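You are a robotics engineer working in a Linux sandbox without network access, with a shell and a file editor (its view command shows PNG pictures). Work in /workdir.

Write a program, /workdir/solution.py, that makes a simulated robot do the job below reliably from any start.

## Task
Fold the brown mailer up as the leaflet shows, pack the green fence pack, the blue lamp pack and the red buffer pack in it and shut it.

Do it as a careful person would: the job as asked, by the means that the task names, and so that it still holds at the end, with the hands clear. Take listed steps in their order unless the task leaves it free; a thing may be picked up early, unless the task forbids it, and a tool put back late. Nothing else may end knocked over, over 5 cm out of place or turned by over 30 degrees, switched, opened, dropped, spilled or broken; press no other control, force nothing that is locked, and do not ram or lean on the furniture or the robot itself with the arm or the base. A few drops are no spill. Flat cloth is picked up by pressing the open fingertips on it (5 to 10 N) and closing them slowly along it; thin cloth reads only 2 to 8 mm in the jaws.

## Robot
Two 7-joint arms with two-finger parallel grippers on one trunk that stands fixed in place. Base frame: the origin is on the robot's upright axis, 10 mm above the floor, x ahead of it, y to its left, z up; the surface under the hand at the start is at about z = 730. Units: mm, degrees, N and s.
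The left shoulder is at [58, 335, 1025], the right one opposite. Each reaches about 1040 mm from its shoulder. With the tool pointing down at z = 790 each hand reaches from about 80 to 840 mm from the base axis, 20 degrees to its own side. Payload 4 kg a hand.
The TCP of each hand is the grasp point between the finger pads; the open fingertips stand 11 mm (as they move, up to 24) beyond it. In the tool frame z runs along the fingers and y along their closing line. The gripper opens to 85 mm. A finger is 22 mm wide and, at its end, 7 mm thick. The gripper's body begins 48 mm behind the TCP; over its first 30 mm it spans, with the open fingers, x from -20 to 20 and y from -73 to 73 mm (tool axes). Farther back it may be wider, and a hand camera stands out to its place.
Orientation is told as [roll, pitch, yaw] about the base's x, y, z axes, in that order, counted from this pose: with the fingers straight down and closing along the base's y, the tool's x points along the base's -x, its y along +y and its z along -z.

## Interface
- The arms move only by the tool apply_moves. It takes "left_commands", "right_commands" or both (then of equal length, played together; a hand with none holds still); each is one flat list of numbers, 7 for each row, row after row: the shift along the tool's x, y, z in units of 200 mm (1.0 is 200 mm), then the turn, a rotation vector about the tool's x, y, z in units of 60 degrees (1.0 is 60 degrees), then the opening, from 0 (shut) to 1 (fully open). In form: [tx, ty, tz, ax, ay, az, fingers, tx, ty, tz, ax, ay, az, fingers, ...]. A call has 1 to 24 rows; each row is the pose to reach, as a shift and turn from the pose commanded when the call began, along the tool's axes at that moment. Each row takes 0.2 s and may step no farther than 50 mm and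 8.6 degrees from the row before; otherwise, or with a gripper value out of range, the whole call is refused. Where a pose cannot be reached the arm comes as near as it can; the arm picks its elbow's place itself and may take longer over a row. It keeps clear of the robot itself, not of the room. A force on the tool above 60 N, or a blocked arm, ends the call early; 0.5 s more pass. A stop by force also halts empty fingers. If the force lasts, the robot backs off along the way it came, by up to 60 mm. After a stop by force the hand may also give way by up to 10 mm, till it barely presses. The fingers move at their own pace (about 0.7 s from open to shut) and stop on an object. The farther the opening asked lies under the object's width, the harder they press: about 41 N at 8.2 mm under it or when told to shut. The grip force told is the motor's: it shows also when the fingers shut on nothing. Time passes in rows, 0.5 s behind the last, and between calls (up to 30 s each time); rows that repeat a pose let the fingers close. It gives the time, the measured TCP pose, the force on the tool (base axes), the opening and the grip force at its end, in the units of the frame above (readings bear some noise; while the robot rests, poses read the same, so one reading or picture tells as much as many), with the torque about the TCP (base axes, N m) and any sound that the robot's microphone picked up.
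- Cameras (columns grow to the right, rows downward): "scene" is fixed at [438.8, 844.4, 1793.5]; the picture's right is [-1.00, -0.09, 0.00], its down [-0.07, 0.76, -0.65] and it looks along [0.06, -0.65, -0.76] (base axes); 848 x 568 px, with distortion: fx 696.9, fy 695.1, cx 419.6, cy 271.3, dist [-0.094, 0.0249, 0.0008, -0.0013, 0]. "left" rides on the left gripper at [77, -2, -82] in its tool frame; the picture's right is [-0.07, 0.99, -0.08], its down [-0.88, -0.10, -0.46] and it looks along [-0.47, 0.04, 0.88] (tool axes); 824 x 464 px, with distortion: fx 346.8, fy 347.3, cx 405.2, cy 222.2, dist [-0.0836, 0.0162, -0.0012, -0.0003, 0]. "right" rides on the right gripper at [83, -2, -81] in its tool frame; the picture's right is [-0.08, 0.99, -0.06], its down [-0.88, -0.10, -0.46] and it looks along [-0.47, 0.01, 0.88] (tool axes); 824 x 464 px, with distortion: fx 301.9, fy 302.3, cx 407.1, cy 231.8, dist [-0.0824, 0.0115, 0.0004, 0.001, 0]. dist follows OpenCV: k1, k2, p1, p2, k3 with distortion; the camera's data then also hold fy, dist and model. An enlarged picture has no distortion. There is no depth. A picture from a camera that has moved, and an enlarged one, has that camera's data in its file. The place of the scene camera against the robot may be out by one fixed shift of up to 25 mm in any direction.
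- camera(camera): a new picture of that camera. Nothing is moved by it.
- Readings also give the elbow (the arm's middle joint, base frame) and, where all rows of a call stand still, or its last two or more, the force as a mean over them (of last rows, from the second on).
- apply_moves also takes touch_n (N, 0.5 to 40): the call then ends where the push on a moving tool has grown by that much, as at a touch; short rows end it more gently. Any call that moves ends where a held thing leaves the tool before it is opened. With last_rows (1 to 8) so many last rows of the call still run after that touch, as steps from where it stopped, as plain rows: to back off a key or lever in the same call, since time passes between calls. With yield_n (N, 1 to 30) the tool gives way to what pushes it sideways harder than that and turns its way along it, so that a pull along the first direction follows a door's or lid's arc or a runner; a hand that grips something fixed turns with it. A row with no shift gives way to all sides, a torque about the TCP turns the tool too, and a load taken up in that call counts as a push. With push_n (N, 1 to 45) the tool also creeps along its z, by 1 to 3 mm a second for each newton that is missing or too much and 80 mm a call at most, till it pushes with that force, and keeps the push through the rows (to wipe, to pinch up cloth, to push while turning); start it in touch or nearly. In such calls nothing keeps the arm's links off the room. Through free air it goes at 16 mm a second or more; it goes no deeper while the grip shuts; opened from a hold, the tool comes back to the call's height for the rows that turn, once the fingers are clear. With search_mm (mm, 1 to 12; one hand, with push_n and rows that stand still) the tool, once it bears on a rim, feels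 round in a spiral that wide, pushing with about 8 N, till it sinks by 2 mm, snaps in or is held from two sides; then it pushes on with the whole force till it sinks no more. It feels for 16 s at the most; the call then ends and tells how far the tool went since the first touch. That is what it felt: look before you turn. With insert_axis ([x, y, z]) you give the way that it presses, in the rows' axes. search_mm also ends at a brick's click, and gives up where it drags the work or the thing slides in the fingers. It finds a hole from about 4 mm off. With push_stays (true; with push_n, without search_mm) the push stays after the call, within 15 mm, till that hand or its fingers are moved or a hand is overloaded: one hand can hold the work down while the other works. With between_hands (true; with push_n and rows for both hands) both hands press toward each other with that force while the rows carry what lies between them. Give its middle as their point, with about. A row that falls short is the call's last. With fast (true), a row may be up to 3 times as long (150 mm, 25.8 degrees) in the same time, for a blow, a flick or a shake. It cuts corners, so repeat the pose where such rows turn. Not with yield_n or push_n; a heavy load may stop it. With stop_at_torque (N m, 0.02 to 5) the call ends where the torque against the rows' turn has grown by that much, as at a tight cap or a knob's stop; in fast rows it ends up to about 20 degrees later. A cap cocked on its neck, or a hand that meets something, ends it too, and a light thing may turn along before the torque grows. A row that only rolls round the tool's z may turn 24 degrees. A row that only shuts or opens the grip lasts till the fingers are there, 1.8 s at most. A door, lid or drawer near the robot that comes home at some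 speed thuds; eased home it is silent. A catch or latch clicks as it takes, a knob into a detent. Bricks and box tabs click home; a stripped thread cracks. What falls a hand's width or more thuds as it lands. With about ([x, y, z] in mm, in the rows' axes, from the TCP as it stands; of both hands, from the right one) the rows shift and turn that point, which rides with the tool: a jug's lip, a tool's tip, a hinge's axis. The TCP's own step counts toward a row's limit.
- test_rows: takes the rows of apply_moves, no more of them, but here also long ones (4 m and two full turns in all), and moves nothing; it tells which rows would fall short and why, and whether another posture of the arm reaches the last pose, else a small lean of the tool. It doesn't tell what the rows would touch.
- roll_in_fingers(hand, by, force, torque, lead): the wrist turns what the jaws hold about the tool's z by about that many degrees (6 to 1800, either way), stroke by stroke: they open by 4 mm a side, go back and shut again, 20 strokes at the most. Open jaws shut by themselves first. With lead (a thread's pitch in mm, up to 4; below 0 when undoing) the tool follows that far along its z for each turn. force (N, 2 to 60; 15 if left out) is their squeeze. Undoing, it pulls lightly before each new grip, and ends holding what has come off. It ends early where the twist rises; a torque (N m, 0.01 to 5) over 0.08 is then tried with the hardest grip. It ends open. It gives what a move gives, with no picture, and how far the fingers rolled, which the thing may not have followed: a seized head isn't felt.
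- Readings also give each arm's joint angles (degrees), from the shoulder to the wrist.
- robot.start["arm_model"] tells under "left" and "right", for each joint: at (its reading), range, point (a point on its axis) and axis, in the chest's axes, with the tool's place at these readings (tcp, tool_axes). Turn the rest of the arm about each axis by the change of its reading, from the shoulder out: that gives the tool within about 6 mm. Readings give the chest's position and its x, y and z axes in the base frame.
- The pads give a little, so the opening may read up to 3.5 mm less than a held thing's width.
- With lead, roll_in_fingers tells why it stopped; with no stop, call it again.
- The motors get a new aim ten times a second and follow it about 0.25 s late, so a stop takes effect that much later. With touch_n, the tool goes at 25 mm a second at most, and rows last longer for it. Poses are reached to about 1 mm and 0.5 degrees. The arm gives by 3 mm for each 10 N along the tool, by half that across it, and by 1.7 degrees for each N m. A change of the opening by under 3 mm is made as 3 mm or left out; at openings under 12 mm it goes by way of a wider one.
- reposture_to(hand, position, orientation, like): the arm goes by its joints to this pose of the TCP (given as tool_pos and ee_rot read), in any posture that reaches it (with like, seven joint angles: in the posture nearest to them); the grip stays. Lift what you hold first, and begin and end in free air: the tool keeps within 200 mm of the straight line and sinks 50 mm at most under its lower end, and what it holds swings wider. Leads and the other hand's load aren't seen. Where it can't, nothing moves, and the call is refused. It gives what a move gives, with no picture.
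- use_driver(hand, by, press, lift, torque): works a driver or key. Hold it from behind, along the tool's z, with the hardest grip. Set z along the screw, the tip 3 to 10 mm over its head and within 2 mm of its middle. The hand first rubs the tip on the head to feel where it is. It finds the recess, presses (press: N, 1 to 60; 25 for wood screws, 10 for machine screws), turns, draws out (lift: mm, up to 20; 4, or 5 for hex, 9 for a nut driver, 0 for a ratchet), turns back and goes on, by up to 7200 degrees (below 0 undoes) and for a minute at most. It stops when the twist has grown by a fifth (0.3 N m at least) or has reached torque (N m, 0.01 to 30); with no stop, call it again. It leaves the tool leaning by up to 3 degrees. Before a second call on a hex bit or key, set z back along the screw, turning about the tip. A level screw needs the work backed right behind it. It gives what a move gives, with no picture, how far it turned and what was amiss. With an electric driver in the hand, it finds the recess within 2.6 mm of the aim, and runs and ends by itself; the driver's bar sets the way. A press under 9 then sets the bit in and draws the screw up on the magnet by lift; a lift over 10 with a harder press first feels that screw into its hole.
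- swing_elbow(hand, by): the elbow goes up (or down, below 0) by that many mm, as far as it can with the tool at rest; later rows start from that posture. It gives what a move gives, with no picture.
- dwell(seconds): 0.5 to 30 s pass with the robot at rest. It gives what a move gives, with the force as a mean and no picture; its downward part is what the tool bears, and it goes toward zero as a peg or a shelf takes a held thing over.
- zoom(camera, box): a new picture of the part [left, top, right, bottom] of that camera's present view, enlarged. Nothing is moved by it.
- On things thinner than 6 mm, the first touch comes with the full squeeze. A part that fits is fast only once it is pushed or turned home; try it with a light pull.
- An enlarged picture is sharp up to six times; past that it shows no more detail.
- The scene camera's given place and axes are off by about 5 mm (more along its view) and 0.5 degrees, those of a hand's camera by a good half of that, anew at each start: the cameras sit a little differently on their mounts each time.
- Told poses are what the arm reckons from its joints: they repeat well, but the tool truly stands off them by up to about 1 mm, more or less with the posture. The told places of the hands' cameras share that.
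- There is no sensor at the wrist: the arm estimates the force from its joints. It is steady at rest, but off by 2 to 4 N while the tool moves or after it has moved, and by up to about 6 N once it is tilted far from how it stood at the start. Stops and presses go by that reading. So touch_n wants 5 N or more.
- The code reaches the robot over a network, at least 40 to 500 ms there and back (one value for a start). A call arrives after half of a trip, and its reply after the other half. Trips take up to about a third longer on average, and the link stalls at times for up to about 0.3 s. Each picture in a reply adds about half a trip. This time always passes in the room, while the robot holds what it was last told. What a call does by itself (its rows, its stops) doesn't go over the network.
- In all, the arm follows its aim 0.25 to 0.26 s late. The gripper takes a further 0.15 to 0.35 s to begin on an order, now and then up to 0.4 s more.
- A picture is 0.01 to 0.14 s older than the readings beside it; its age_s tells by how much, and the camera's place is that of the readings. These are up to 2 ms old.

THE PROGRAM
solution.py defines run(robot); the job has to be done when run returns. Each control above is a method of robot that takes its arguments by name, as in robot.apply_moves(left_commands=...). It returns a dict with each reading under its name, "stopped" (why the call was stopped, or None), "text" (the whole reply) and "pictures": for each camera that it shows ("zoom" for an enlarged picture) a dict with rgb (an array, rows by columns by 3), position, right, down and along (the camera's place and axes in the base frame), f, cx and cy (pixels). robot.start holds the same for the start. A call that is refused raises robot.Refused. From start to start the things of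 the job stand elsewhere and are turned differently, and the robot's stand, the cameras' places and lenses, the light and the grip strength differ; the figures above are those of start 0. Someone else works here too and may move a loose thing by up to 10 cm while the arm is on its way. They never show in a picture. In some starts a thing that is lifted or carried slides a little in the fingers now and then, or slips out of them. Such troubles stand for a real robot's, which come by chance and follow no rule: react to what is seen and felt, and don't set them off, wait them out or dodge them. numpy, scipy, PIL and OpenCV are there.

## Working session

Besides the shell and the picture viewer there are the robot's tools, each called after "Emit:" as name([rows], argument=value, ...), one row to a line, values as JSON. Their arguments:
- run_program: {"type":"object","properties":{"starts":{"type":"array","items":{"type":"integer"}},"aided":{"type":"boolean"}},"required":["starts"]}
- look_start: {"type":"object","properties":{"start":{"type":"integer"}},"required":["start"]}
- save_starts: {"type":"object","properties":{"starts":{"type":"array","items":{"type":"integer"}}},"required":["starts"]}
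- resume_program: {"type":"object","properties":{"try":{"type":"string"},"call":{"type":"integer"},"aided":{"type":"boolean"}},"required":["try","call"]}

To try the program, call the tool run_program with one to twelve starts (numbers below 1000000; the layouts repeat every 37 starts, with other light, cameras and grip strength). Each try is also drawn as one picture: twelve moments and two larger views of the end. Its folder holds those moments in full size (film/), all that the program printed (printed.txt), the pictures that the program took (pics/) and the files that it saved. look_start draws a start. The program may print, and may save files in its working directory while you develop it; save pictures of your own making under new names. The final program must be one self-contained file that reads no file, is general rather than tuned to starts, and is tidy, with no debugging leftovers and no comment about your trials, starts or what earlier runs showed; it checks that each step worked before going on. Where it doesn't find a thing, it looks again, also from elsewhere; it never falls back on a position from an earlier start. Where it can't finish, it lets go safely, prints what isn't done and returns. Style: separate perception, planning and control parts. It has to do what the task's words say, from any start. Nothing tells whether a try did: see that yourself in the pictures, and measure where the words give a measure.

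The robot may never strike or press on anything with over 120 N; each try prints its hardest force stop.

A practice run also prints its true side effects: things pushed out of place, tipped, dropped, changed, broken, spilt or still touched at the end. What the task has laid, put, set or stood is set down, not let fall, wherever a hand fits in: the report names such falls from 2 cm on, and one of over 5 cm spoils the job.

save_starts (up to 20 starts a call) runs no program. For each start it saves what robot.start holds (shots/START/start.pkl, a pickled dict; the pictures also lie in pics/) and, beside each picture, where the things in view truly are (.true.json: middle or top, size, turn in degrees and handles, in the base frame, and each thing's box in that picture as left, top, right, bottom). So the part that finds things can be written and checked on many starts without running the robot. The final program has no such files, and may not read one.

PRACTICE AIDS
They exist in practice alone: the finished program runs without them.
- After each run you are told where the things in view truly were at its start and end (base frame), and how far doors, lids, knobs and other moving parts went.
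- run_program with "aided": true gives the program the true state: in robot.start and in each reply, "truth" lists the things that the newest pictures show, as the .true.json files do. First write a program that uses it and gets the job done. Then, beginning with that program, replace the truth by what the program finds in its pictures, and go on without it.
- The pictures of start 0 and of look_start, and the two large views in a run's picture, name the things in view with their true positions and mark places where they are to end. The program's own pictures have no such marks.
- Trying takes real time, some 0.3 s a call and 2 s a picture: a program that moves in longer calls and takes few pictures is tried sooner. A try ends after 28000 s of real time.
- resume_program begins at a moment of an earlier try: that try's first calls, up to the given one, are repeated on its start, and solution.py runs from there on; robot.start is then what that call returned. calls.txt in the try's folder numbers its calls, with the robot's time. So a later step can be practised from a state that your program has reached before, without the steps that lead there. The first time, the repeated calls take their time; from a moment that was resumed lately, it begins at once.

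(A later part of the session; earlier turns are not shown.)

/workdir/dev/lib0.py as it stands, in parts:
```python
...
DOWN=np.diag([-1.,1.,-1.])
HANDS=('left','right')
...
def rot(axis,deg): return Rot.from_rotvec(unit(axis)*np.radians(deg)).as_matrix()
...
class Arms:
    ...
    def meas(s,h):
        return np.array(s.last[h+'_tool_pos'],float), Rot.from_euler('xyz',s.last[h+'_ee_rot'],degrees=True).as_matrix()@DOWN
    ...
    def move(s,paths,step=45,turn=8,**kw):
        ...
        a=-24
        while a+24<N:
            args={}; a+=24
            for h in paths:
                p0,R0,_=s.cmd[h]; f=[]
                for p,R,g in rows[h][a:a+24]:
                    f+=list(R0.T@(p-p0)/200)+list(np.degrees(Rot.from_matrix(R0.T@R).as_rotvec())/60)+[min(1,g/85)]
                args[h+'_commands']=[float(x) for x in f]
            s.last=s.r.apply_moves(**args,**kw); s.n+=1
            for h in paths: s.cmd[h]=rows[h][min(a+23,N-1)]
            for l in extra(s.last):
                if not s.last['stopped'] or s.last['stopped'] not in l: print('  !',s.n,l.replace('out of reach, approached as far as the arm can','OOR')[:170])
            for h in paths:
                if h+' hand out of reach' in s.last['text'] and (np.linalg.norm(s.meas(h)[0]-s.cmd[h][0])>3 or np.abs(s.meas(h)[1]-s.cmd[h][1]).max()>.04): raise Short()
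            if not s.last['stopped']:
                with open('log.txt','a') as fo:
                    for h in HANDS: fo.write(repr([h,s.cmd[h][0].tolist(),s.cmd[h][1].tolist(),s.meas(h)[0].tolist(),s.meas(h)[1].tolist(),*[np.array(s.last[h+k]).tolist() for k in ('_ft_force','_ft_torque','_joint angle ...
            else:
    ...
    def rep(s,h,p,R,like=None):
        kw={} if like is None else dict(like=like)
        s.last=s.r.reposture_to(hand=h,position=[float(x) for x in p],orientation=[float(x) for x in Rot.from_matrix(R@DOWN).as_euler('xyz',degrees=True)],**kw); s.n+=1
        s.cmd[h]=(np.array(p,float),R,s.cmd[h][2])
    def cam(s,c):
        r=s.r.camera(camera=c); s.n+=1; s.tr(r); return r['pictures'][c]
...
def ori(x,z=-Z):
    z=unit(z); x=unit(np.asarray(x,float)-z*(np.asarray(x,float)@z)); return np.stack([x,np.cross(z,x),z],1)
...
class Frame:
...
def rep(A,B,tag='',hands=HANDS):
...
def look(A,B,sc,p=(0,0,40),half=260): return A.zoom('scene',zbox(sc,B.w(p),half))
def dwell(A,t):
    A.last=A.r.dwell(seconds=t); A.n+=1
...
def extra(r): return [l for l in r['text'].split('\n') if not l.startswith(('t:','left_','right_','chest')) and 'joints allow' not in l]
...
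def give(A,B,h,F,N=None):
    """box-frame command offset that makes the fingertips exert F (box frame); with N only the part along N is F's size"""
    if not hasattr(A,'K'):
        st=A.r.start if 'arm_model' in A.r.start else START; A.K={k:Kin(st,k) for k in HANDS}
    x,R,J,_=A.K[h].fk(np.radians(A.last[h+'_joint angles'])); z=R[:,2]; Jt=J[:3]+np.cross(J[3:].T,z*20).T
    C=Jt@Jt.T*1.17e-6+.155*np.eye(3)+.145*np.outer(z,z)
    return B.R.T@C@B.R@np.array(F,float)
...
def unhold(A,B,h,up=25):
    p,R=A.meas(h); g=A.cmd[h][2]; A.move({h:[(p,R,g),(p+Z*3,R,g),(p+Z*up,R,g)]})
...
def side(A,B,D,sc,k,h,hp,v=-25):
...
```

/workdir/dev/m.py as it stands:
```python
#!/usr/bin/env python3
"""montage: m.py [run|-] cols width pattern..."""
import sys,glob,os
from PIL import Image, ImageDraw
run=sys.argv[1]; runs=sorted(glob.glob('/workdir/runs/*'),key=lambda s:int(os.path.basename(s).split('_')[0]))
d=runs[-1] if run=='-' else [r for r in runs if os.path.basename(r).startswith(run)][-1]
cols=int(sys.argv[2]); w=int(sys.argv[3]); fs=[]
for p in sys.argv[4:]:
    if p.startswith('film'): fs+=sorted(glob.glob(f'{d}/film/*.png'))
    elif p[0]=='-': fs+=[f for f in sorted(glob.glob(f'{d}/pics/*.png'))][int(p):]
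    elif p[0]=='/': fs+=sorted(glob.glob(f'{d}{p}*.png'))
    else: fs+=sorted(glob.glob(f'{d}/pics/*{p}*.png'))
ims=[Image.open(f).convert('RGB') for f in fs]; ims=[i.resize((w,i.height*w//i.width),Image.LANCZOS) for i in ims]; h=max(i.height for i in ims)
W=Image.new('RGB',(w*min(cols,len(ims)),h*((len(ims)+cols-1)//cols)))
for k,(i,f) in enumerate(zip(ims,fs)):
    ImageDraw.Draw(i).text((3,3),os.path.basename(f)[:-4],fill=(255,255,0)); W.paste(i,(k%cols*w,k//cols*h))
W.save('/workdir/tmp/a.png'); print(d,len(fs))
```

View /workdir/tmp/a.png

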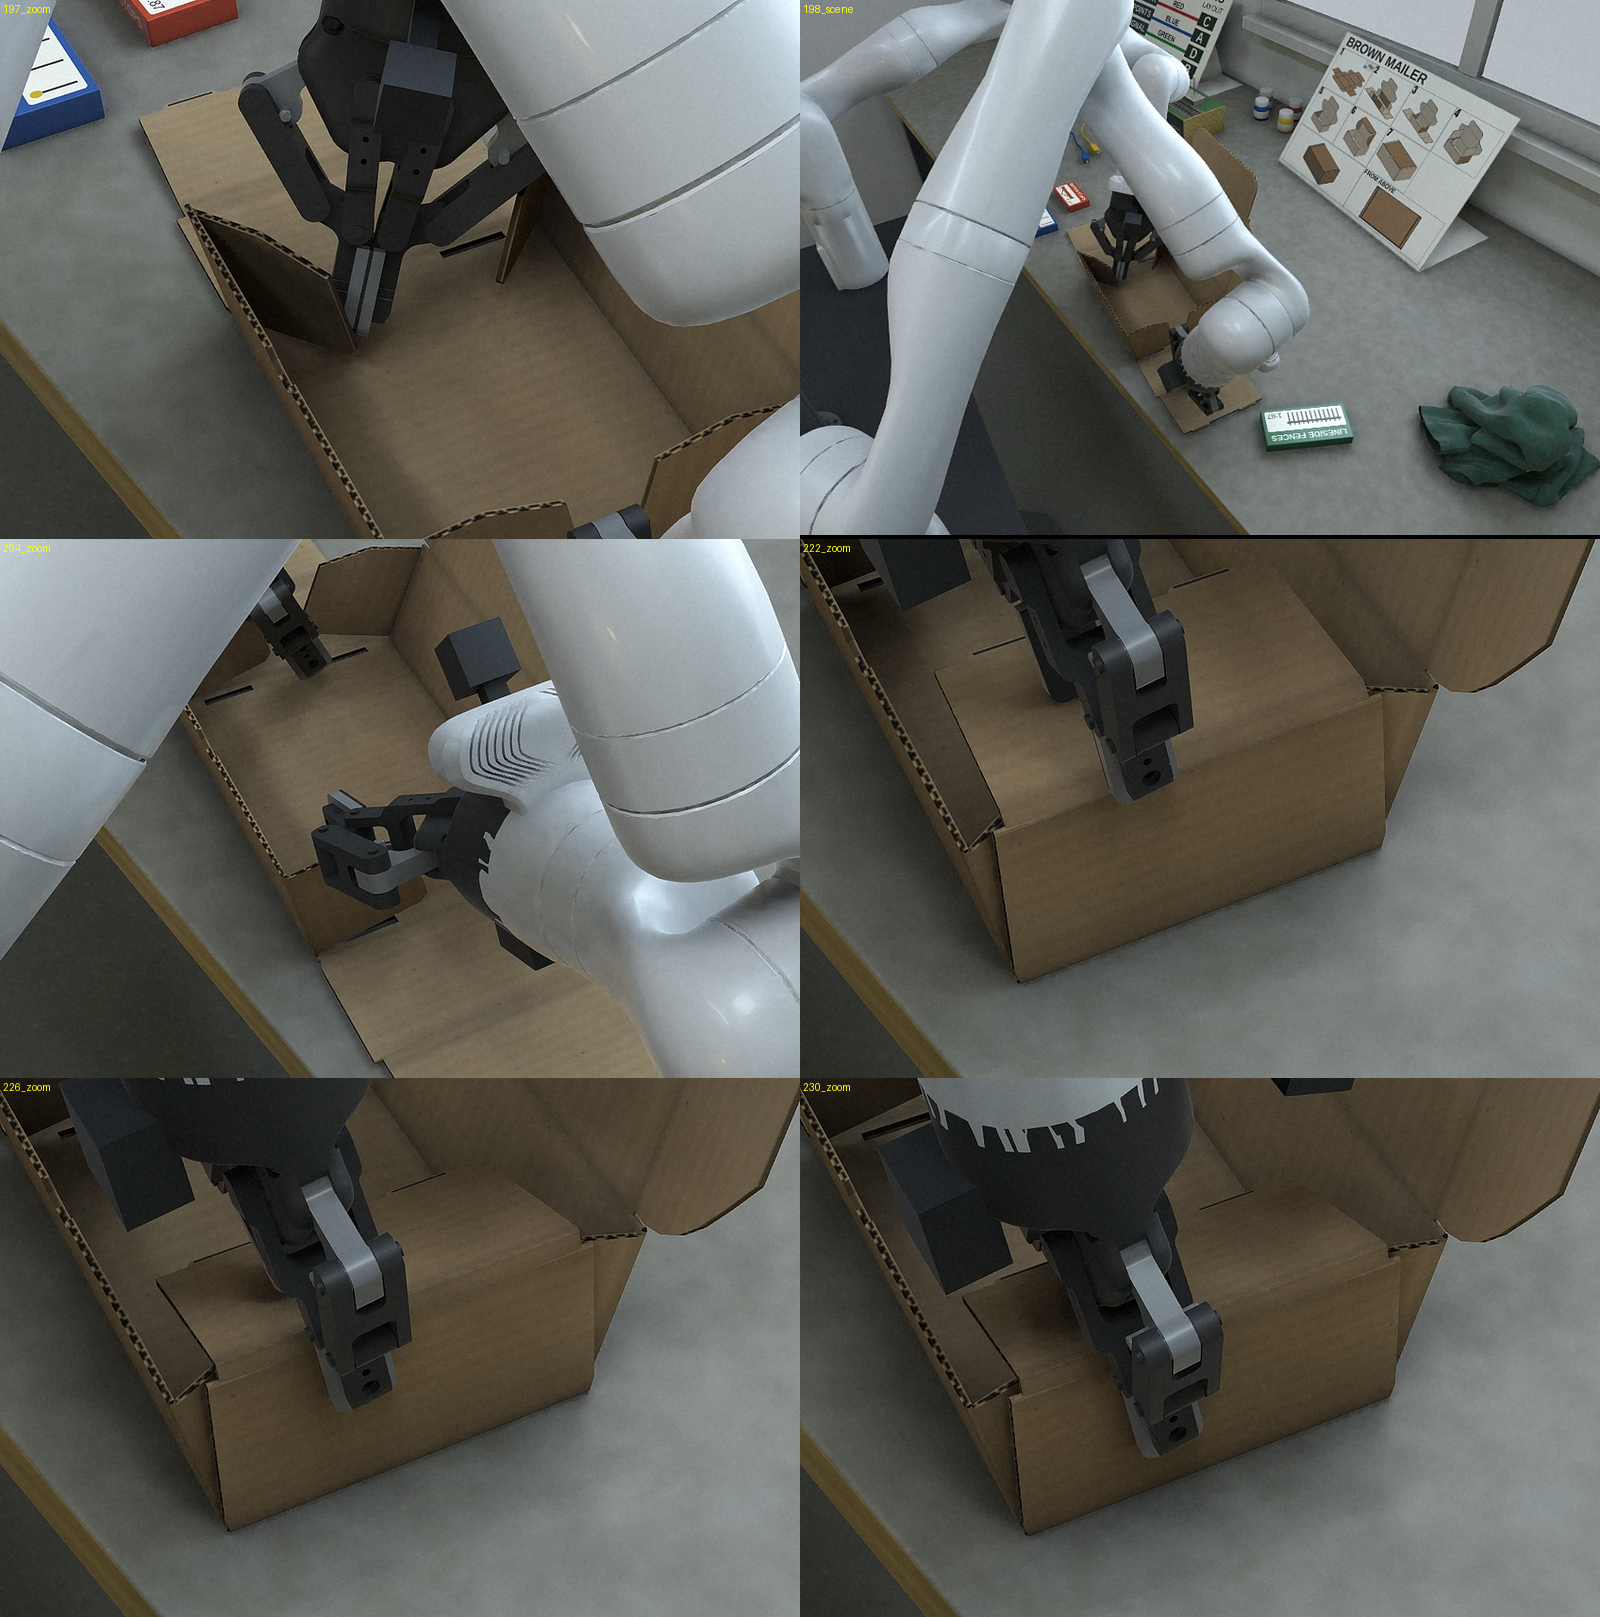

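```bash
cd /workdir && cat > dev/e.py <<'E'
def run(robot):
    A=Arms(robot); B=Frame([466,-4,741.5],-92.6); D=L,W,H=211,134,67
    sc=A.cam('scene'); P=B.pose; h='left'; o='right'; k=-1
    c=A.cmd[o]; A.cmd[o]=(c[0]+B.R@give(A,B,o,-20*Z),c[1],c[2])
    RP=rot(U,33)@ori(V); ue=L/2-5; p0=np.array([-ue,7,30.])
    A.move({h:[P([-150,-50,130],RP,30),P(p0+[0,-25,60],RP,30),P(p0,RP,30)]}); rep(A,B,'at',[h])
    A.move({h:[P(p0,RP,0)]}); print(A.last['left_width']); rep(A,B,'pinch',[h]); look(A,B,sc,[-100,0,40],110); A.cam('scene')
    for d in (6,12,18,24,29,33):
        A.move({h:[P(p0-Z*d,RP,0)]},step=3); rep(A,B,d,[h])
    look(A,B,sc,[-100,0,40],110); A.cam('scene')
    A.move({h:[(*A.meas(h),0)]},step=3); rep(A,B,'relax',[h])
    dwell(A,20); rep(A,B,'later',[h])
E
dev/mk
```

```text
(no output)
```

Emit:
resume_program(try="032_start19", call=160, aided=true)

```text
start 19: the program ran to its end; ended at 805 s after 15 calls; force stops 0; side effects: parcel left front ear is still touched; parcel left back ear is still touched; parcel right side is still touched; picture: runs/034_start19/film.png
truly, at the start (base frame, mm): brown mailer middle [515.0, -13.0, 743.0], turned -103.0 degrees; green fence pack middle [534.0, -325.0, 749.0], turned 155.0 degrees; brown mailer inside top [519.0, -14.0, 744.0], turned -103.0 degrees; blue lamp pack middle [382.0, 306.0, 750.0], turned 89.0 degrees; red buffer pack middle [464.0, 337.0, 749.0], turned -88.0 degrees; brown mailer left inner wall middle [563.0, 195.0, 743.0], turned to 0.0 degrees (shut 90.0, open 0.0); brown mailer left front ear middle [448.0, 139.0, 743.0], turned to -0.0 degrees (shut 90.0, open 0.0); brown mailer left wall top middle [555.0, 160.0, 743.0], turned to 0.0 degrees (shut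 90.0, open 0.0); brown mailer left outer wall middle [546.0, 123.0, 743.0], turned to 0.0 degrees (shut 90.0, open 0.0); blue plug middle [546.0, 464.0, 748.0], turned 102.0 degrees; brown mailer right outer wall middle [484.0, -149.0, 743.0], turned to 0.0 degrees (shut 90.0, open 0.0); brown mailer right wall top middle [475.0, -185.0, 743.0], turned to 0.0 degrees (shut 90.0, open 0.0); brown mailer right front ear middle [388.0, -119.0, 743.0], turned to -0.0 degrees (shut 90.0, open 0.0); brown mailer right inner wall middle [467.0, -220.0, 743.0], turned to 0.0 degrees (shut 90.0, open 0.0); brown mailer left back ear middle [641.0, 94.0, 743.0], turned to 0.0 degrees (shut 90.0, open 0.0); yellow plug middle [578.0, 486.0, 748.0], turned 103.0 degrees
truly, at the end (base frame, mm): brown mailer middle [465.0, -5.0, 743.0], turned -93.0 degrees; green fence pack middle [534.0, -325.0, 749.0], turned 155.0 degrees; brown mailer inside top [469.0, -5.0, 744.0], turned -93.0 degrees; blue lamp pack middle [382.0, 306.0, 750.0], turned 89.0 degrees; red buffer pack middle [464.0, 337.0, 749.0], turned -88.0 degrees; brown mailer left front ear middle [434.0, 98.0, 774.0], turned to 91.9 degrees (shut 90.0, open 0.0); brown mailer right wall top middle [456.0, -181.0, 743.0], turned to 0.5 degrees (shut 90.0, open 0.0); brown mailer right inner wall middle [454.0, -217.0, 743.0], turned to 0.2 degrees (shut 90.0, open 0.0); brown mailer right outer wall middle [458.0, -144.0, 743.0], turned to -0.0 degrees (shut 90.0, open 0.0); brown mailer left back ear middle [511.0, 95.0, 778.0], turned to 91.8 degrees (shut 90.0, open 0.0); brown mailer left outer wall middle [472.0, 135.0, 743.0], turned to 0.0 degrees (shut 90.0, open 0.0); brown mailer right front ear middle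 [424.0, -105.0, 774.0], turned to 89.1 degrees (shut 90.0, open 0.0); brown mailer left wall top middle [474.0, 172.0, 743.0], turned to 1.2 degrees (shut 90.0, open 0.0); brown mailer right back ear middle [500.0, -110.0, 778.0], turned to 88.0 degrees (shut 90.0, open 0.0); brown mailer front wall middle [399.0, -1.0, 776.0], turned to 91.8 degrees (shut 90.0, open 0.0); brown mailer left inner wall middle [476.0, 208.0, 744.0], turned to 1.1 degrees (shut 90.0, open 0.0)
truly, parts that move: brown mailer left inner wall turns from 90 (shut) to 0 (open) degrees: 0 at the start, 0 to 1.1 on the way, 1.1 at the end; brown mailer left front ear turns from 90 (shut) to 0 (open) degrees: -0 at the start, -0.9 to 146.8 on the way, 91.9 at the end; brown mailer left wall top turns from 90 (shut) to 0 (open) degrees: 0 at the start, 0 to 1.4 on the way, 1.2 at the end; brown mailer left outer wall turns from 90 (shut) to 0 (open) degrees: 0 at the start, 0 to 0 on the way, 0 at the end; brown mailer right outer wall turns from 90 (shut) to 0 (open) degrees: 0 at the start, 0 to 0.1 on the way, -0 at the end; brown mailer right wall top turns from 90 (shut) to 0 (open) degrees: 0 at the start, 0 to 0.5 on the way, 0.5 at the end; brown mailer right front ear turns from 90 (shut) to 0 (open) degrees: -0 at the start, -0 to 89.1 on the way, 89.1 at the end; brown mailer right inner wall turns from 90 (shut) to 0 (open) degrees: 0 at the start, 0 to 0.2 on the way, 0.2 at the end
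2 at: L[-100.7 6.8 29. ] f[0 2 0] box[ 1 -1 2]-0/0 lfe=87 lbe=88 rfe=89 lt=1 rbe=88 li=1 F=80
2.8
3 pinch: L[-100.1 6.5 30. ] f[-2 3 0] box[ 1 -1 2]-0/0 lfe=92 lbe=92 rfe=89 lt=1 rbe=88 F=80 li=1
6 6: L[-99.7 6.6 29.4] f[-2 1 13] box[ 1 -1 2]-0/0 lfe=92 lbe=92 rfe=89 lt=1 rbe=88 F=80 li=1 B=68
7 12: L[-97. 6.9 29. ] f[-3 -2 26] box[ 1 -1 2]-0/0 lfe=95 lbe=95 rfe=89 lt=1 rbe=88 F=80 li=1 B=68
8 18: L[-98. 6.3 24. ] f[-3 0 22] box[ 1 -1 2]-0/0 lfe=94 lbe=94 rfe=89 lt=1 rbe=88 F=83 li=1 B=72
9 24: L[-100.4 5.4 11.3] f[-1 -2 13] box[ 1 -1 2]-0/0 lfe=92 lbe=92 rfe=89 lt=1 rbe=88 F=92 li=1 B=83
10 29: L[-100.4 5.3 11.1] f[-2 -5 26] box[ 1 -1 2]-0/0 lfe=92 lbe=92 rfe=89 lt=1 rbe=88 F=92 li=1 B=83
11 33: L[-100. 5.6 10.6] f[-2 -6 33] box[ 1 -1 2]-0/0 lfe=92 lbe=92 rfe=89 lt=1 rbe=88 F=92 li=1 B=84
14 relax: L[-100.2 5.4 10.6] f[0 2 2] box[ 1 -1 2]-0/0 lfe=92 lbe=92 rfe=89 lt=1 rbe=88 F=92 li=1 B=84
15 later: L[-100. 4.4 10.8] f[-3 1 -1] box[ 1 -1 2]-0/0 lfe=92 lbe=92 rfe=89 lt=1 rbe=88 F=92 li=1 B=84
```

```bash
cd /workdir
tail -3 runs/034_start19/calls.txt | cut -c1-150
cat > dev/e.py <<'E'
def run(robot):
    A=Arms(robot); B=Frame([466,-4,741.5],-92.6); D=L,W,H=211,134,67
    sc=A.cam('scene'); P=B.pose; h='left'; o='right'; k=-1
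    RP=rot(U,33)@ori(V); ue=L/2-5
    def hp(g=0,z=0,ro=0):
        Q=rot(V,-ro); c=np.array([-L/2,0,0]); return P(c+Q@(np.array([-ue,4.4,10.8])-c)+Z*(z+ro*1.5),Q@RP,g)
    unhold(A,B,o); A.move({o:[P([260,-25,120],rot(V,50)@ori(V),0)]})
    side(A,B,D,sc,1,'right',hp)
E
dev/mk
```

```text
173 782.8 s camera
174 784.5 s apply_moves
175 805.1 s dwell
```

Emit:
resume_program(try="034_start19", call=175, aided=true)

```text
start 19: the program ran to its end; ended at 824 s after 11 calls; force stops 0; side effects: parcel left front ear is still touched; parcel left back ear is still touched; parcel right inner is still touched; picture: runs/035_start19/film.png
truly, at the start (base frame, mm): brown mailer middle [515.0, -13.0, 743.0], turned -103.0 degrees; green fence pack middle [534.0, -325.0, 749.0], turned 155.0 degrees; brown mailer inside top [519.0, -14.0, 744.0], turned -103.0 degrees; blue lamp pack middle [382.0, 306.0, 750.0], turned 89.0 degrees; red buffer pack middle [464.0, 337.0, 749.0], turned -88.0 degrees; brown mailer left inner wall middle [563.0, 195.0, 743.0], turned to 0.0 degrees (shut 90.0, open 0.0); brown mailer left front ear middle [448.0, 139.0, 743.0], turned to -0.0 degrees (shut 90.0, open 0.0); brown mailer left wall top middle [555.0, 160.0, 743.0], turned to 0.0 degrees (shut 90.0, open 0.0); brown mailer left outer wall middle [546.0, 123.0, 743.0], turned to 0.0 degrees (shut 90.0, open 0.0); blue plug middle [546.0, 464.0, 748.0], turned 102.0 degrees; brown mailer right outer wall middle [484.0, -149.0, 743.0], turned to 0.0 degrees (shut 90.0, open 0.0); brown mailer right wall top middle [475.0, -185.0, 743.0], turned to 0.0 degrees (shut 90.0, open 0.0); brown mailer right front ear middle [388.0, -119.0, 743.0],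 turned to -0.0 degrees (shut 90.0, open 0.0); brown mailer right inner wall middle [467.0, -220.0, 743.0], turned to 0.0 degrees (shut 90.0, open 0.0); brown mailer left back ear middle [641.0, 94.0, 743.0], turned to 0.0 degrees (shut 90.0, open 0.0); yellow plug middle [578.0, 486.0, 748.0], turned 103.0 degrees
truly, at the end (base frame, mm): brown mailer middle [467.0, -6.0, 743.0], turned -92.0 degrees; green fence pack middle [534.0, -325.0, 749.0], turned 155.0 degrees; brown mailer inside top [471.0, -6.0, 745.0], turned -92.0 degrees; blue lamp pack middle [382.0, 306.0, 750.0], turned 89.0 degrees; brown mailer left front ear middle [435.0, 98.0, 774.0], turned to 90.7 degrees (shut 90.0, open 0.0); brown mailer right inner wall middle [463.0, -83.0, 840.0], turned to 13.2 degrees (shut 90.0, open 0.0); brown mailer left outer wall middle [472.0, 134.0, 743.0], turned to 0.7 degrees (shut 90.0, open 0.0); brown mailer left back ear middle [511.0, 95.0, 778.0], turned to 90.7 degrees (shut 90.0, open 0.0); brown mailer right wall top middle [462.0, -109.0, 814.0], turned to 32.7 degrees (shut 90.0, open 0.0); brown mailer left wall top middle [474.0, 171.0, 743.0], turned to 1.2 degrees (shut 90.0, open 0.0); brown mailer right front ear middle [426.0, -106.0, 775.0], turned to 90.0 degrees (shut 90.0, open 0.0); brown mailer right outer wall middle [462.0, -111.0, 778.0], turned to 90.4 degrees (shut 90.0, open 0.0); brown mailer right back ear middle [503.0, -109.0, 779.0], turned to 90.2 degrees (shut 90.0, open 0.0); brown mailer right lid wing middle [538.0, -127.0, 876.0], turned to 7.8 degrees (shut 90.0, open 0.0); brown mailer left inner wall middle [476.0, 207.0, 745.0], turned to 1.1 degrees (shut 90.0, open 0.0); brown mailer front wall middle [401.0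, -3.0, 777.0], turned to 92.0 degrees (shut 90.0, open 0.0)
truly, parts that move: brown mailer left inner wall turns from 90 (shut) to 0 (open) degrees: 0 at the start, 0 to 1.1 on the way, 1.1 at the end; brown mailer left front ear turns from 90 (shut) to 0 (open) degrees: -0 at the start, -0 to 94.7 on the way, 90.7 at the end; brown mailer left wall top turns from 90 (shut) to 0 (open) degrees: 0 at the start, 0 to 1.2 on the way, 1.2 at the end; brown mailer left outer wall turns from 90 (shut) to 0 (open) degrees: 0 at the start, 0 to 2.7 on the way, 0.7 at the end; brown mailer right outer wall turns from 90 (shut) to 0 (open) degrees: 0 at the start, 0 to 90.4 on the way, 90.4 at the end; brown mailer right wall top turns from 90 (shut) to 0 (open) degrees: 0 at the start, 0 to 32.7 on the way, 32.7 at the end; brown mailer right front ear turns from 90 (shut) to 0 (open) degrees: -0 at the start, -0 to 90 on the way, 90 at the end; brown mailer right inner wall turns from 90 (shut) to 0 (open) degrees: 0 at the start, 0 to 13.3 on the way, 13.2 at the end
4 lift: L[-102.5 4.8 23.8] f[1 0 0] R[259.4 -26.7 111.1] f[0 3 1] box[ 0 0 30]1/9 lfe=90 lo=3 lbe=90 lt=1 li=1 F=92 B=84
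8 down: L[-100.1 5.8 10.7] f[-2 2 3] R[225. -28.3 14.1] f[2 3 1] box[2 1 2]-0/0 lfe=91 ri=6 lo=1 lbe=91 rt=6 lt=1 ro=12 li=1 F=92 B=84 rfe=89
10 up: L[-99.9 5.6 10.5] f[-1 1 4] R[113.4 -26.8 110.4] f[1 3 0] box[2 1 2]1/0 lfe=91 ri=5 lo=1 lbe=91 rt=6 lt=1 rfe=90 ro=88 rw=8 li=1 F=92
  ! 11 right hand OOR: row 4 (row 4: the arm would meet the other arm; short by 6.0 mm and 2.0 degrees)
SHORT
```

```bash
cd /workdir && ls runs/035_start19/film | tail -3; python3 dev/m.py - 2 800 /film/11 /film/end 2>/dev/null || python3 dev/m.py - 2 800 /film/11; tail -2 runs/035_start19/log.txt | python3 -c "
import sys
for l in sys.stdin: x=eval(l); print(x[0],[round(a) for a in x[3]],x[-1])"
```

```text
09_811s.png
10_824s.png
11_824s.png
/workdir/runs/035_start19 1
left [463, 96, 772] [78.4, 51.3, 49.7, 131.2, 39.1, -20.2, -88.0]
right [430, -122, 875] [69.3, 35.3, 68.3, 120.7, 117.6, -52.7, -148.2]
```

View /workdir/runs/035_start19/film.png

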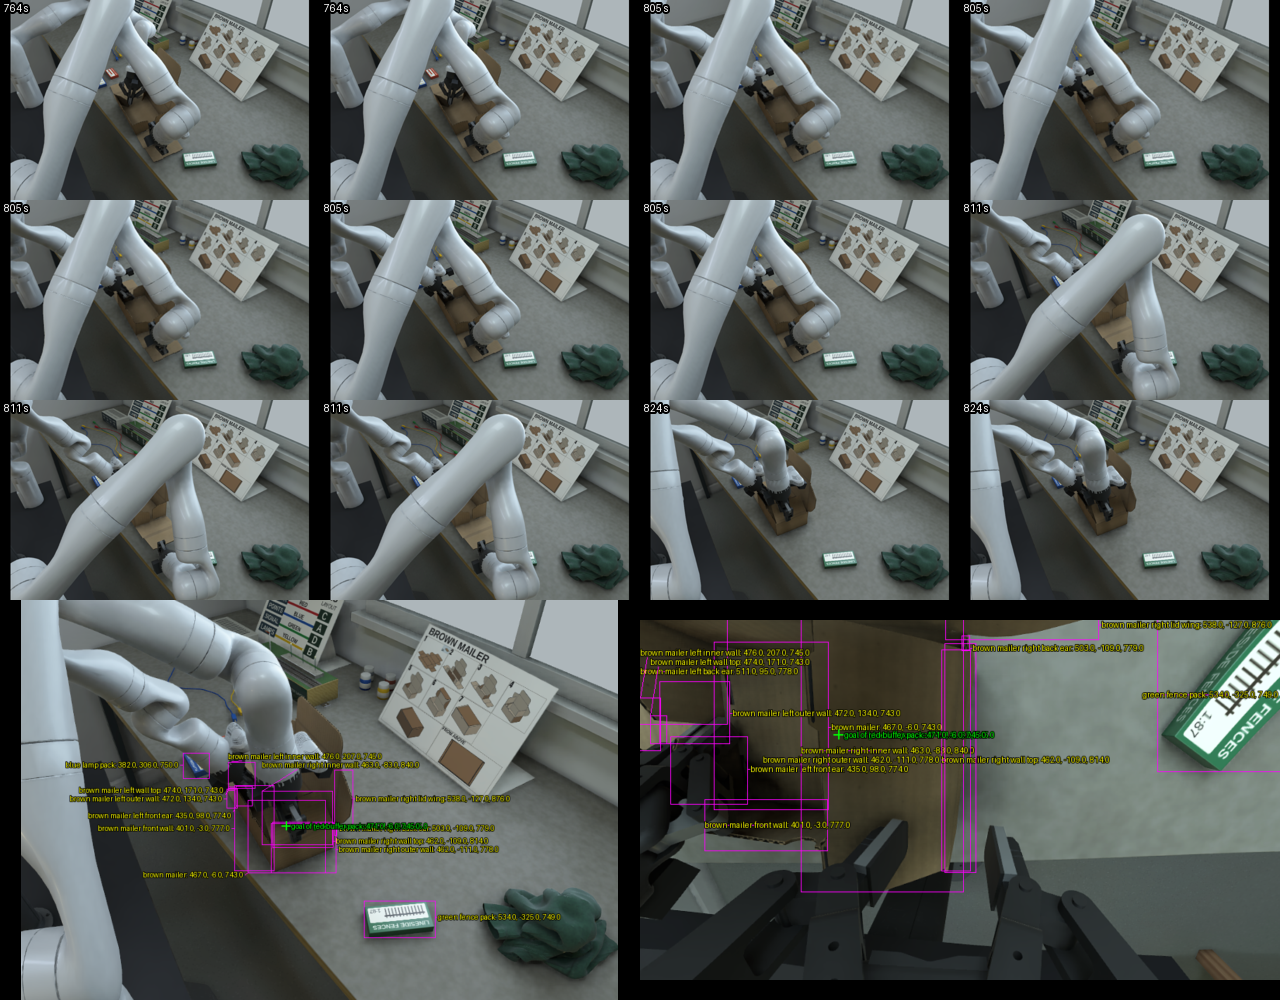

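```bash
cd /workdir && cat >> dev/lib0.py <<'E'
def elbow(A,h,by=400):
    A.last=A.r.swing_elbow(hand=h,by=by); A.n+=1; print('  elbow',h,A.last[h+'_elbow'],np.round(A.last[h+'_joint angles']).astype(int),extra(A.last))
E
sed -i "s/^    side(A,B,D,sc,1,'right',hp)/    elbow(A,o); elbow(A,h); rep(A,B,'el'); side(A,B,D,sc,1,'right',hp)/" dev/e.py
python3 - <<'E'
s=open('/workdir/dev/lib0.py').read()
s=s.replace("            s.last=s.r.apply_moves(**args,**kw); s.n+=1\n","            q0={h:s.last[h+'_joint angles'] for h in HANDS}; s.last=s.r.apply_moves(**args,**kw); s.n+=1\n            with open('ik.pkl','ab') as fo: pickle.dump([(h,q0[h],rows[h][a:a+24],s.last[h+'_joint angles'],bool(s.last['stopped']) or 'out of reach' in s.last['text']) for h in paths],fo)\n")
open('/workdir/dev/lib0.py','w').write(s)
E
dev/mk
```

```text
(no output)
```

Emit:
resume_program(try="034_start19", call=175, aided=true)

```text
start 19: the program ran to its end; ended at 838 s after 24 calls; force stops 0; side effects: parcel left front ear is still touched; parcel left back ear is still touched; parcel right side is still touched; parcel right inner is still touched; picture: runs/036_start19/film.png
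truly, at the start (base frame, mm): brown mailer middle [515.0, -13.0, 743.0], turned -103.0 degrees; green fence pack middle [534.0, -325.0, 749.0], turned 155.0 degrees; brown mailer inside top [519.0, -14.0, 744.0], turned -103.0 degrees; blue lamp pack middle [382.0, 306.0, 750.0], turned 89.0 degrees; red buffer pack middle [464.0, 337.0, 749.0], turned -88.0 degrees; brown mailer left inner wall middle [563.0, 195.0, 743.0], turned to 0.0 degrees (shut 90.0, open 0.0); brown mailer left front ear middle [448.0, 139.0, 743.0], turned to -0.0 degrees (shut 90.0, open 0.0); brown mailer left wall top middle [555.0, 160.0, 743.0], turned to 0.0 degrees (shut 90.0, open 0.0); brown mailer left outer wall middle [546.0, 123.0, 743.0], turned to 0.0 degrees (shut 90.0, open 0.0); blue plug middle [546.0, 464.0, 748.0], turned 102.0 degrees; brown mailer right outer wall middle [484.0, -149.0, 743.0], turned to 0.0 degrees (shut 90.0, open 0.0); brown mailer right wall top middle [475.0, -185.0, 743.0], turned to 0.0 degrees (shut 90.0, open 0.0); brown mailer right front ear middle [388.0, -119.0, 743.0], turned to -0.0 degrees (shut 90.0, open 0.0); brown mailer right inner wall middle [467.0, -220.0, 743.0], turned to 0.0 degrees (shut 90.0, open 0.0); brown mailer left back ear middle [641.0, 94.0, 743.0], turned to 0.0 degrees (shut 90.0, open 0.0); yellow plug middle [578.0, 486.0, 748.0], turned 103.0 degrees
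truly, at the end (base frame, mm): brown mailer middle [468.0, -4.0, 743.0], turned -92.0 degrees; green fence pack middle [534.0, -325.0, 749.0], turned 155.0 degrees; brown mailer inside top [473.0, -4.0, 744.0], turned -92.0 degrees; blue lamp pack middle [382.0, 306.0, 750.0], turned 89.0 degrees; red buffer pack middle [464.0, 337.0, 749.0], turned -88.0 degrees; brown mailer right front ear middle [428.0, -105.0, 775.0], turned to 89.7 degrees (shut 90.0, open 0.0); brown mailer left front ear middle [435.0, 99.0, 774.0], turned to 91.9 degrees (shut 90.0, open 0.0); brown mailer right inner wall middle [465.0, -103.0, 780.0], turned to 112.4 degrees (shut 90.0, open 0.0); brown mailer right outer wall middle [464.0, -109.0, 777.0], turned to 90.1 degrees (shut 90.0, open 0.0); brown mailer right wall top middle [465.0, -106.0, 812.0], turned to 67.5 degrees (shut 90.0, open 0.0); brown mailer left back ear middle [512.0, 96.0, 778.0], turned to 92.0 degrees (shut 90.0, open 0.0); brown mailer left outer wall middle [473.0, 136.0, 743.0], turned to 0.6 degrees (shut 90.0, open 0.0); brown mailer right back ear middle [505.0, -107.0, 779.0], turned to 89.7 degrees (shut 90.0, open 0.0); brown mailer left wall top middle [474.0, 173.0, 744.0], turned to 1.2 degrees (shut 90.0, open 0.0); brown mailer front wall middle [402.0, -1.0, 776.0], turned to 91.2 degrees (shut 90.0, open 0.0); brown mailer left inner wall middle [475.0, 209.0, 745.0], turned to 1.1 degrees (shut 90.0, open 0.0)
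truly, parts that move: brown mailer left inner wall turns from 90 (shut) to 0 (open) degrees: 0 at the start, 0 to 1.1 on the way, 1.1 at the end; brown mailer left front ear turns from 90 (shut) to 0 (open) degrees: -0 at the start, -0 to 92.6 on the way, 91.9 at the end; brown mailer left wall top turns from 90 (shut) to 0 (open) degrees: 0 at the start, 0 to 1.2 on the way, 1.2 at the end; brown mailer left outer wall turns from 90 (shut) to 0 (open) degrees: 0 at the start, 0 to 2 on the way, 0.6 at the end; brown mailer right outer wall turns from 90 (shut) to 0 (open) degrees: 0 at the start, 0 to 90.4 on the way, 90.1 at the end; brown mailer right wall top turns from 90 (shut) to 0 (open) degrees: 0 at the start, 0 to 67.6 on the way, 67.5 at the end; brown mailer right front ear turns from 90 (shut) to 0 (open) degrees: -0 at the start, -0 to 90 on the way, 89.7 at the end; brown mailer right inner wall turns from 90 (shut) to 0 (open) degrees: 0 at the start, 0 to 112.4 on the way, 112.4 at the end
  elbow right [326.9, -390.0, 1345.1] [ -11   40   23  116  122  -75 -109] ['right hand out of reach, approached as far as the arm can: row 1']
  elbow left [217.0, 92.9, 1335.0] [ 58  42  19 131 -31 -19 -12] ['left hand out of reach, approached as far as the arm can: row 1']
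5 el: L[-100. 4.8 10.1] f[0 1 2] R[259.4 -26.5 111.2] f[0 2 1] box[3 0 2]-0/0 lfe=90 lbe=90 lt=1 li=1 F=92 B=84 lw=1
6 lift: L[-101.6 5.4 24.4] f[-1 -1 -2] R[259.4 -26.5 111.2] f[0 2 1] box[ 1 1 32]1/9 lfe=90 lo=2 lbe=90 lt=1 li=1 F=92 B=84 lw=1
10 down: L[-100.4 5.9 10.6] f[-4 0 2] R[224.3 -28.2 13.9] f[2 3 0] box[2 2 2]1/1 lfe=91 ri=6 lo=1 lbe=91 rt=6 lt=1 ro=12 li=1 F=92 B=84 lw=1
12 up: L[-99.4 5.6 10.2] f[-3 0 5] R[113.8 -27.2 110.3] f[1 1 1] box[2 1 2]1/0 lfe=91 ri=5 lo=1 lbe=91 rt=6 lt=1 rfe=90 ro=88 li=1 F=92 rbe=89
16 90: L[-100.4 5.7 10.1] f[-3 1 5] R[ 83.3 -26.4 67.7] f[ 9 0 18] box[1 1 2]1/0 lfe=91 ri=26 rt=67 lo=1 lbe=91 rfe=90 ro=90 lt=1 rbe=90 F=92 li=1
  stop 17 stopped in row 3 (right hand): the held thing left the tool
21 135: L[-100.7 5.6 10.8] f[0 2 0] R[ 88.3 -25.1 33.7] f[2 3 1] box[2 2 2]1/0 rfe=90 lfe=90 ri=76 rt=61 ro=87 lbe=90 rbe=89 lt=1 F=91 li=1
9.1 []
22 squeeze: L[-101. 5.8 10.8] f[-2 5 -1] R[102.4 -24.7 19.2] f[3 1 0] box[0 2 2]1/0 rfe=90 lfe=92 ri=112 ro=90 rt=68 lbe=92 rbe=90 lt=1 F=91 li=1
```

```bash
cd /workdir && ls runs/036_start19/pics; python3 dev/m.py - 2 800 zoom; tail -2 runs/036_start19/calls.txt
```

```text
222_scene.json
222_scene.png
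229_zoom.json
229_zoom.png
230_scene.json
230_scene.png
235_zoom.json
235_zoom.png
236_scene.json
236_scene.png
240_zoom.json
240_zoom.png
241_scene.json
241_scene.png
244_zoom.json
244_zoom.png
245_scene.json
245_scene.png
/workdir/runs/036_start19 4
198 837.6 s zoom
199 837.8 s camera
```

View /workdir/tmp/a.png

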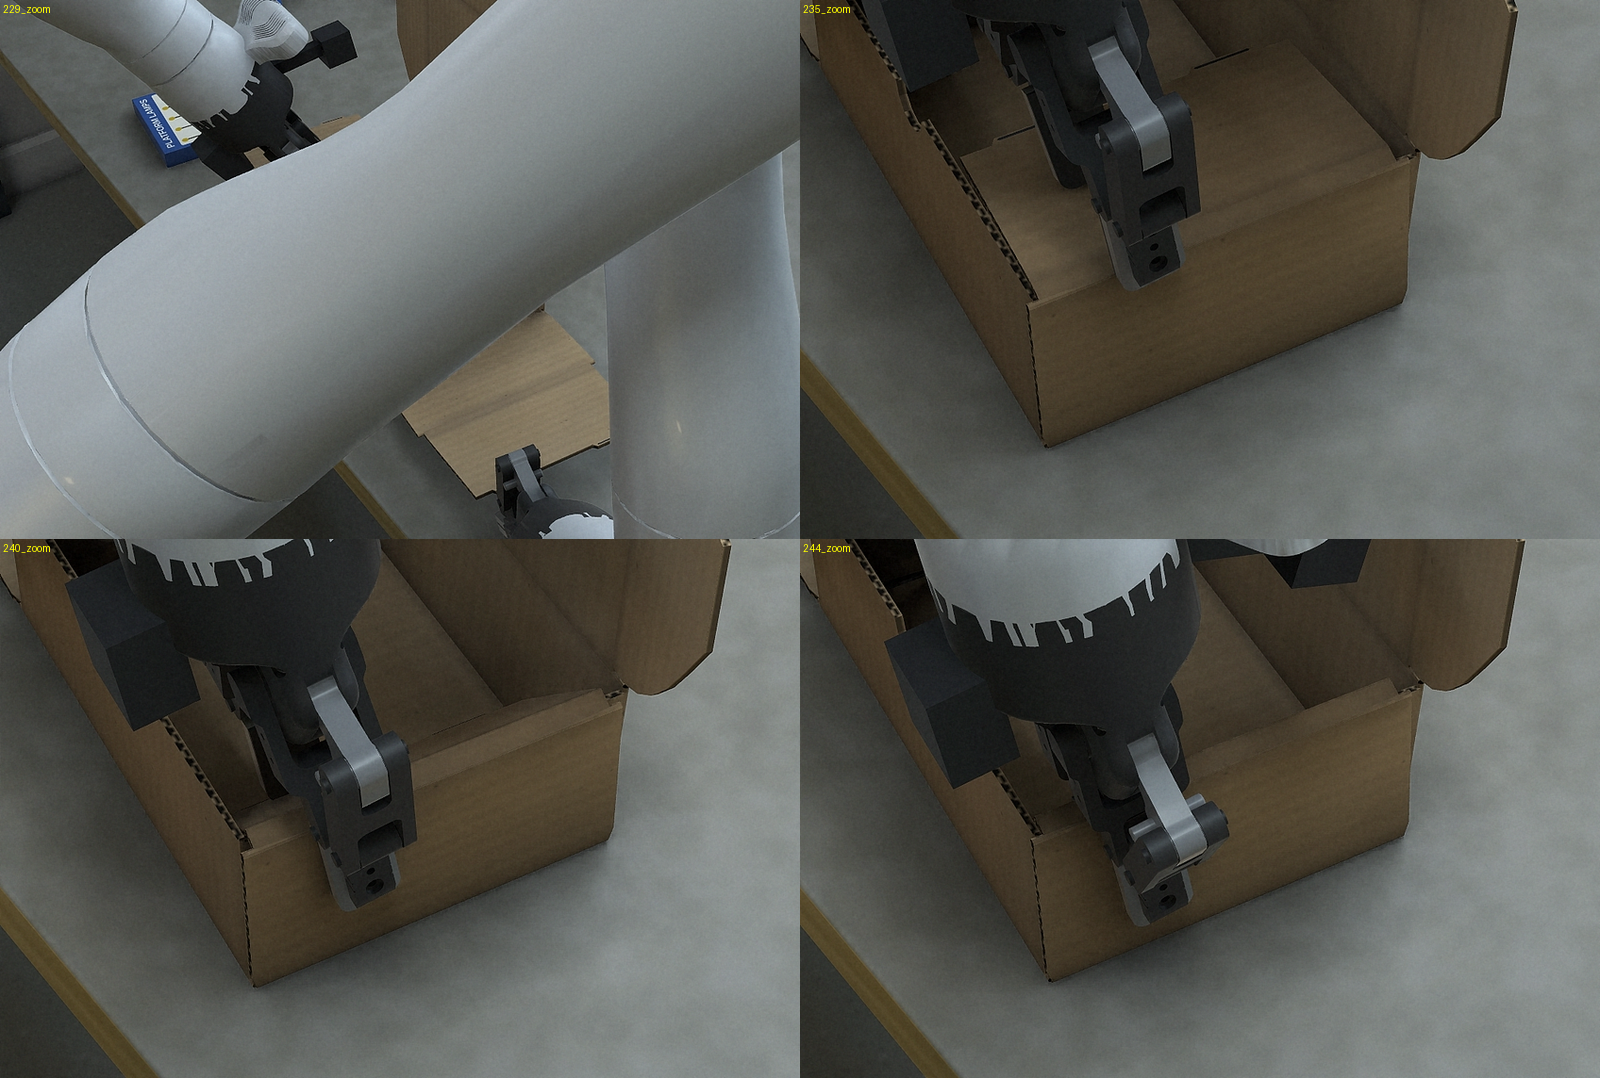

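```bash
cd /workdir && cat > dev/e.py <<'E'
def run(robot):
    A=Arms(robot); B=Frame([466,-4,741.5],-92.6); D=L,W,H=211,134,67
    sc=A.cam('scene'); P=B.pose; h='right'; k=1; v=-25
    R=rot(U,8)@ori(V); print([k for k in A.last if not k.startswith(('left','right'))])
    for g in (14,20,30):
        A.move({h:[P([k*(L/2-g/2+1),v,20],R,g)]*3}); rep(A,B,g,[h])
    A.move({h:[P([k*(L/2-3),v,20],R,0)]*5}); rep(A,B,'shut',[h])
    for d in (4,8,12,16):
        A.move({h:[P([k*(L/2-3),v,20-d],R,0)]*2}); rep(A,B,d,[h])
    A.move({h:[(*A.meas(h),0)]})
    for g in (14,20,30):
        A.move({h:[P([k*(L/2-g/2+1),v,20],R,g)]*3}); rep(A,B,g,[h])
    look(A,B,sc,[k*90,0,60],130); A.cam('right')
E
dev/mk
```

```text
(no output)
```

Emit:
resume_program(try="036_start19", call=199, aided=true)

```text
start 19: the program ran to its end; ended at 853 s after 15 calls; force stops 0; side effects: parcel left front ear is still touched; parcel left back ear is still touched; parcel right side is still touched; parcel right inner is still touched; picture: runs/037_start19/film.png
truly, at the start (base frame, mm): brown mailer middle [515.0, -13.0, 743.0], turned -103.0 degrees; green fence pack middle [534.0, -325.0, 749.0], turned 155.0 degrees; brown mailer inside top [519.0, -14.0, 744.0], turned -103.0 degrees; blue lamp pack middle [382.0, 306.0, 750.0], turned 89.0 degrees; red buffer pack middle [464.0, 337.0, 749.0], turned -88.0 degrees; brown mailer left inner wall middle [563.0, 195.0, 743.0], turned to 0.0 degrees (shut 90.0, open 0.0); brown mailer left front ear middle [448.0, 139.0, 743.0], turned to -0.0 degrees (shut 90.0, open 0.0); brown mailer left wall top middle [555.0, 160.0, 743.0], turned to 0.0 degrees (shut 90.0, open 0.0); brown mailer left outer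 wall middle [546.0, 123.0, 743.0], turned to 0.0 degrees (shut 90.0, open 0.0); blue plug middle [546.0, 464.0, 748.0], turned 102.0 degrees; brown mailer right outer wall middle [484.0, -149.0, 743.0], turned to 0.0 degrees (shut 90.0, open 0.0); brown mailer right wall top middle [475.0, -185.0, 743.0], turned to 0.0 degrees (shut 90.0, open 0.0); brown mailer right front ear middle [388.0, -119.0, 743.0], turned to -0.0 degrees (shut 90.0, open 0.0); brown mailer right inner wall middle [467.0, -220.0, 743.0], turned to 0.0 degrees (shut 90.0, open 0.0); brown mailer left back ear middle [641.0, 94.0, 743.0], turned to 0.0 degrees (shut 90.0, open 0.0); yellow plug middle [578.0, 486.0, 748.0], turned 103.0 degrees
truly, at the end (base frame, mm): brown mailer middle [468.0, -3.0, 743.0], turned -92.0 degrees; green fence pack middle [534.0, -325.0, 749.0], turned 155.0 degrees; brown mailer inside top [472.0, -3.0, 744.0], turned -92.0 degrees; blue lamp pack middle [382.0, 306.0, 750.0], turned 89.0 degrees; red buffer pack middle [464.0, 337.0, 749.0], turned -88.0 degrees; brown mailer right front ear middle [428.0, -104.0, 775.0], turned to 89.6 degrees (shut 90.0, open 0.0); brown mailer left front ear middle [435.0, 99.0, 775.0], turned to 92.2 degrees (shut 90.0, open 0.0); brown mailer right inner wall middle [465.0, -90.0, 784.0], turned to 103.2 degrees (shut 90.0, open 0.0); brown mailer right outer wall middle [464.0, -109.0, 777.0], turned to 89.9 degrees (shut 90.0, open 0.0); brown mailer right wall top middle [464.0, -106.0, 812.0], turned to 53.7 degrees (shut 90.0, open 0.0); brown mailer left back ear middle [512.0, 96.0, 778.0], turned to 92.3 degrees (shut 90.0, open 0.0); brown mailer left outer wall middle [473.0, 136.0, 743.0], turned to 0.6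 degrees (shut 90.0, open 0.0); brown mailer right back ear middle [505.0, -107.0, 778.0], turned to 89.6 degrees (shut 90.0, open 0.0); brown mailer left wall top middle [474.0, 173.0, 744.0], turned to 1.2 degrees (shut 90.0, open 0.0); brown mailer front wall middle [402.0, -1.0, 776.0], turned to 91.2 degrees (shut 90.0, open 0.0); brown mailer left inner wall middle [475.0, 210.0, 745.0], turned to 1.1 degrees (shut 90.0, open 0.0)
truly, parts that move: brown mailer left inner wall turns from 90 (shut) to 0 (open) degrees: 0 at the start, 0 to 1.1 on the way, 1.1 at the end; brown mailer left front ear turns from 90 (shut) to 0 (open) degrees: -0 at the start, -0 to 92.6 on the way, 92.2 at the end; brown mailer left wall top turns from 90 (shut) to 0 (open) degrees: 0 at the start, 0 to 1.2 on the way, 1.2 at the end; brown mailer left outer wall turns from 90 (shut) to 0 (open) degrees: 0 at the start, 0 to 2 on the way, 0.6 at the end; brown mailer right outer wall turns from 90 (shut) to 0 (open) degrees: 0 at the start, 0 to 90.4 on the way, 89.9 at the end; brown mailer right wall top turns from 90 (shut) to 0 (open) degrees: 0 at the start, 0 to 67.6 on the way, 53.7 at the end; brown mailer right front ear turns from 90 (shut) to 0 (open) degrees: -0 at the start, -0 to 90 on the way, 89.6 at the end; brown mailer right inner wall turns from 90 (shut) to 0 (open) degrees: 0 at the start, 0 to 118.3 on the way, 103.2 at the end
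['stopped', 'text', 't', 'chest position', 'chest axes', 'taken', 'truth', 'pictures', 'arm_model']
2 14: R[ 99.9 -24. 20.7] f[4 1 0] box[0 2 2]1/0 rfe=90 lfe=92 ri=112 ro=90 rt=62 lbe=92 rbe=90 lt=1 F=91 li=1
3 20: R[ 96.6 -24.3 20.2] f[ 2 1 -1] box[-1 2 2]1/0 rfe=90 lfe=92 ri=107 ro=90 rt=60 lbe=92 rbe=90 lt=1 F=91 li=1
4 30: R[ 91.7 -24.8 20.6] f[ 4 2 -1] box[0 2 2]1/0 rfe=90 lfe=92 ri=100 ro=90 rt=57 lbe=92 rbe=90 lt=1 F=91 li=1
5 shut: R[102.6 -25. 19.8] f[3 0 1] box[0 2 2]1/0 rfe=90 lfe=91 ri=118 ro=90 rt=61 lbe=91 rbe=90 lt=1 F=91 li=1
6 4: R[102.4 -24.9 19.8] f[ 4 -1 9] box[0 2 2]1/0 rfe=90 lfe=91 ri=118 ro=90 rt=61 lbe=92 rbe=90 lt=1 F=91 li=1
7 8: R[102.4 -24.9 19.7] f[ 5 -3 16] box[0 2 2]1/0 rfe=90 lfe=92 ri=118 ro=90 rt=62 lbe=92 rbe=90 lt=1 F=91 li=1
8 12: R[102.4 -24.9 19.6] f[ 6 -6 27] box[0 2 2]1/0 rfe=90 lfe=92 ri=118 ro=90 rt=62 lbe=92 rbe=90 lt=1 F=91 li=1
9 16: R[102.3 -24.7 19.6] f[ 7 -8 36] box[0 2 2]1/0 rfe=90 lfe=92 ri=118 ro=90 rt=62 lbe=92 rbe=90 lt=1 F=91 li=1
11 14: R[ 99.8 -25.1 20.6] f[2 1 0] box[0 2 2]1/0 rfe=90 lfe=92 ri=115 ro=90 rt=58 lbe=92 rbe=90 lt=1 F=91 li=1
12 20: R[ 96.7 -24.6 20.4] f[3 0 0] box[-1 2 2]1/0 rfe=90 lfe=92 ri=110 ro=90 rt=57 lbe=92 rbe=90 lt=1 F=91 li=1
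13 30: R[ 91.2 -24.7 20.4] f[ 3 2 -1] box[-1 2 2]1/0 rfe=90 lfe=92 ri=103 ro=90 rt=54 lbe=92 rbe=90 lt=1 F=91 li=1
```

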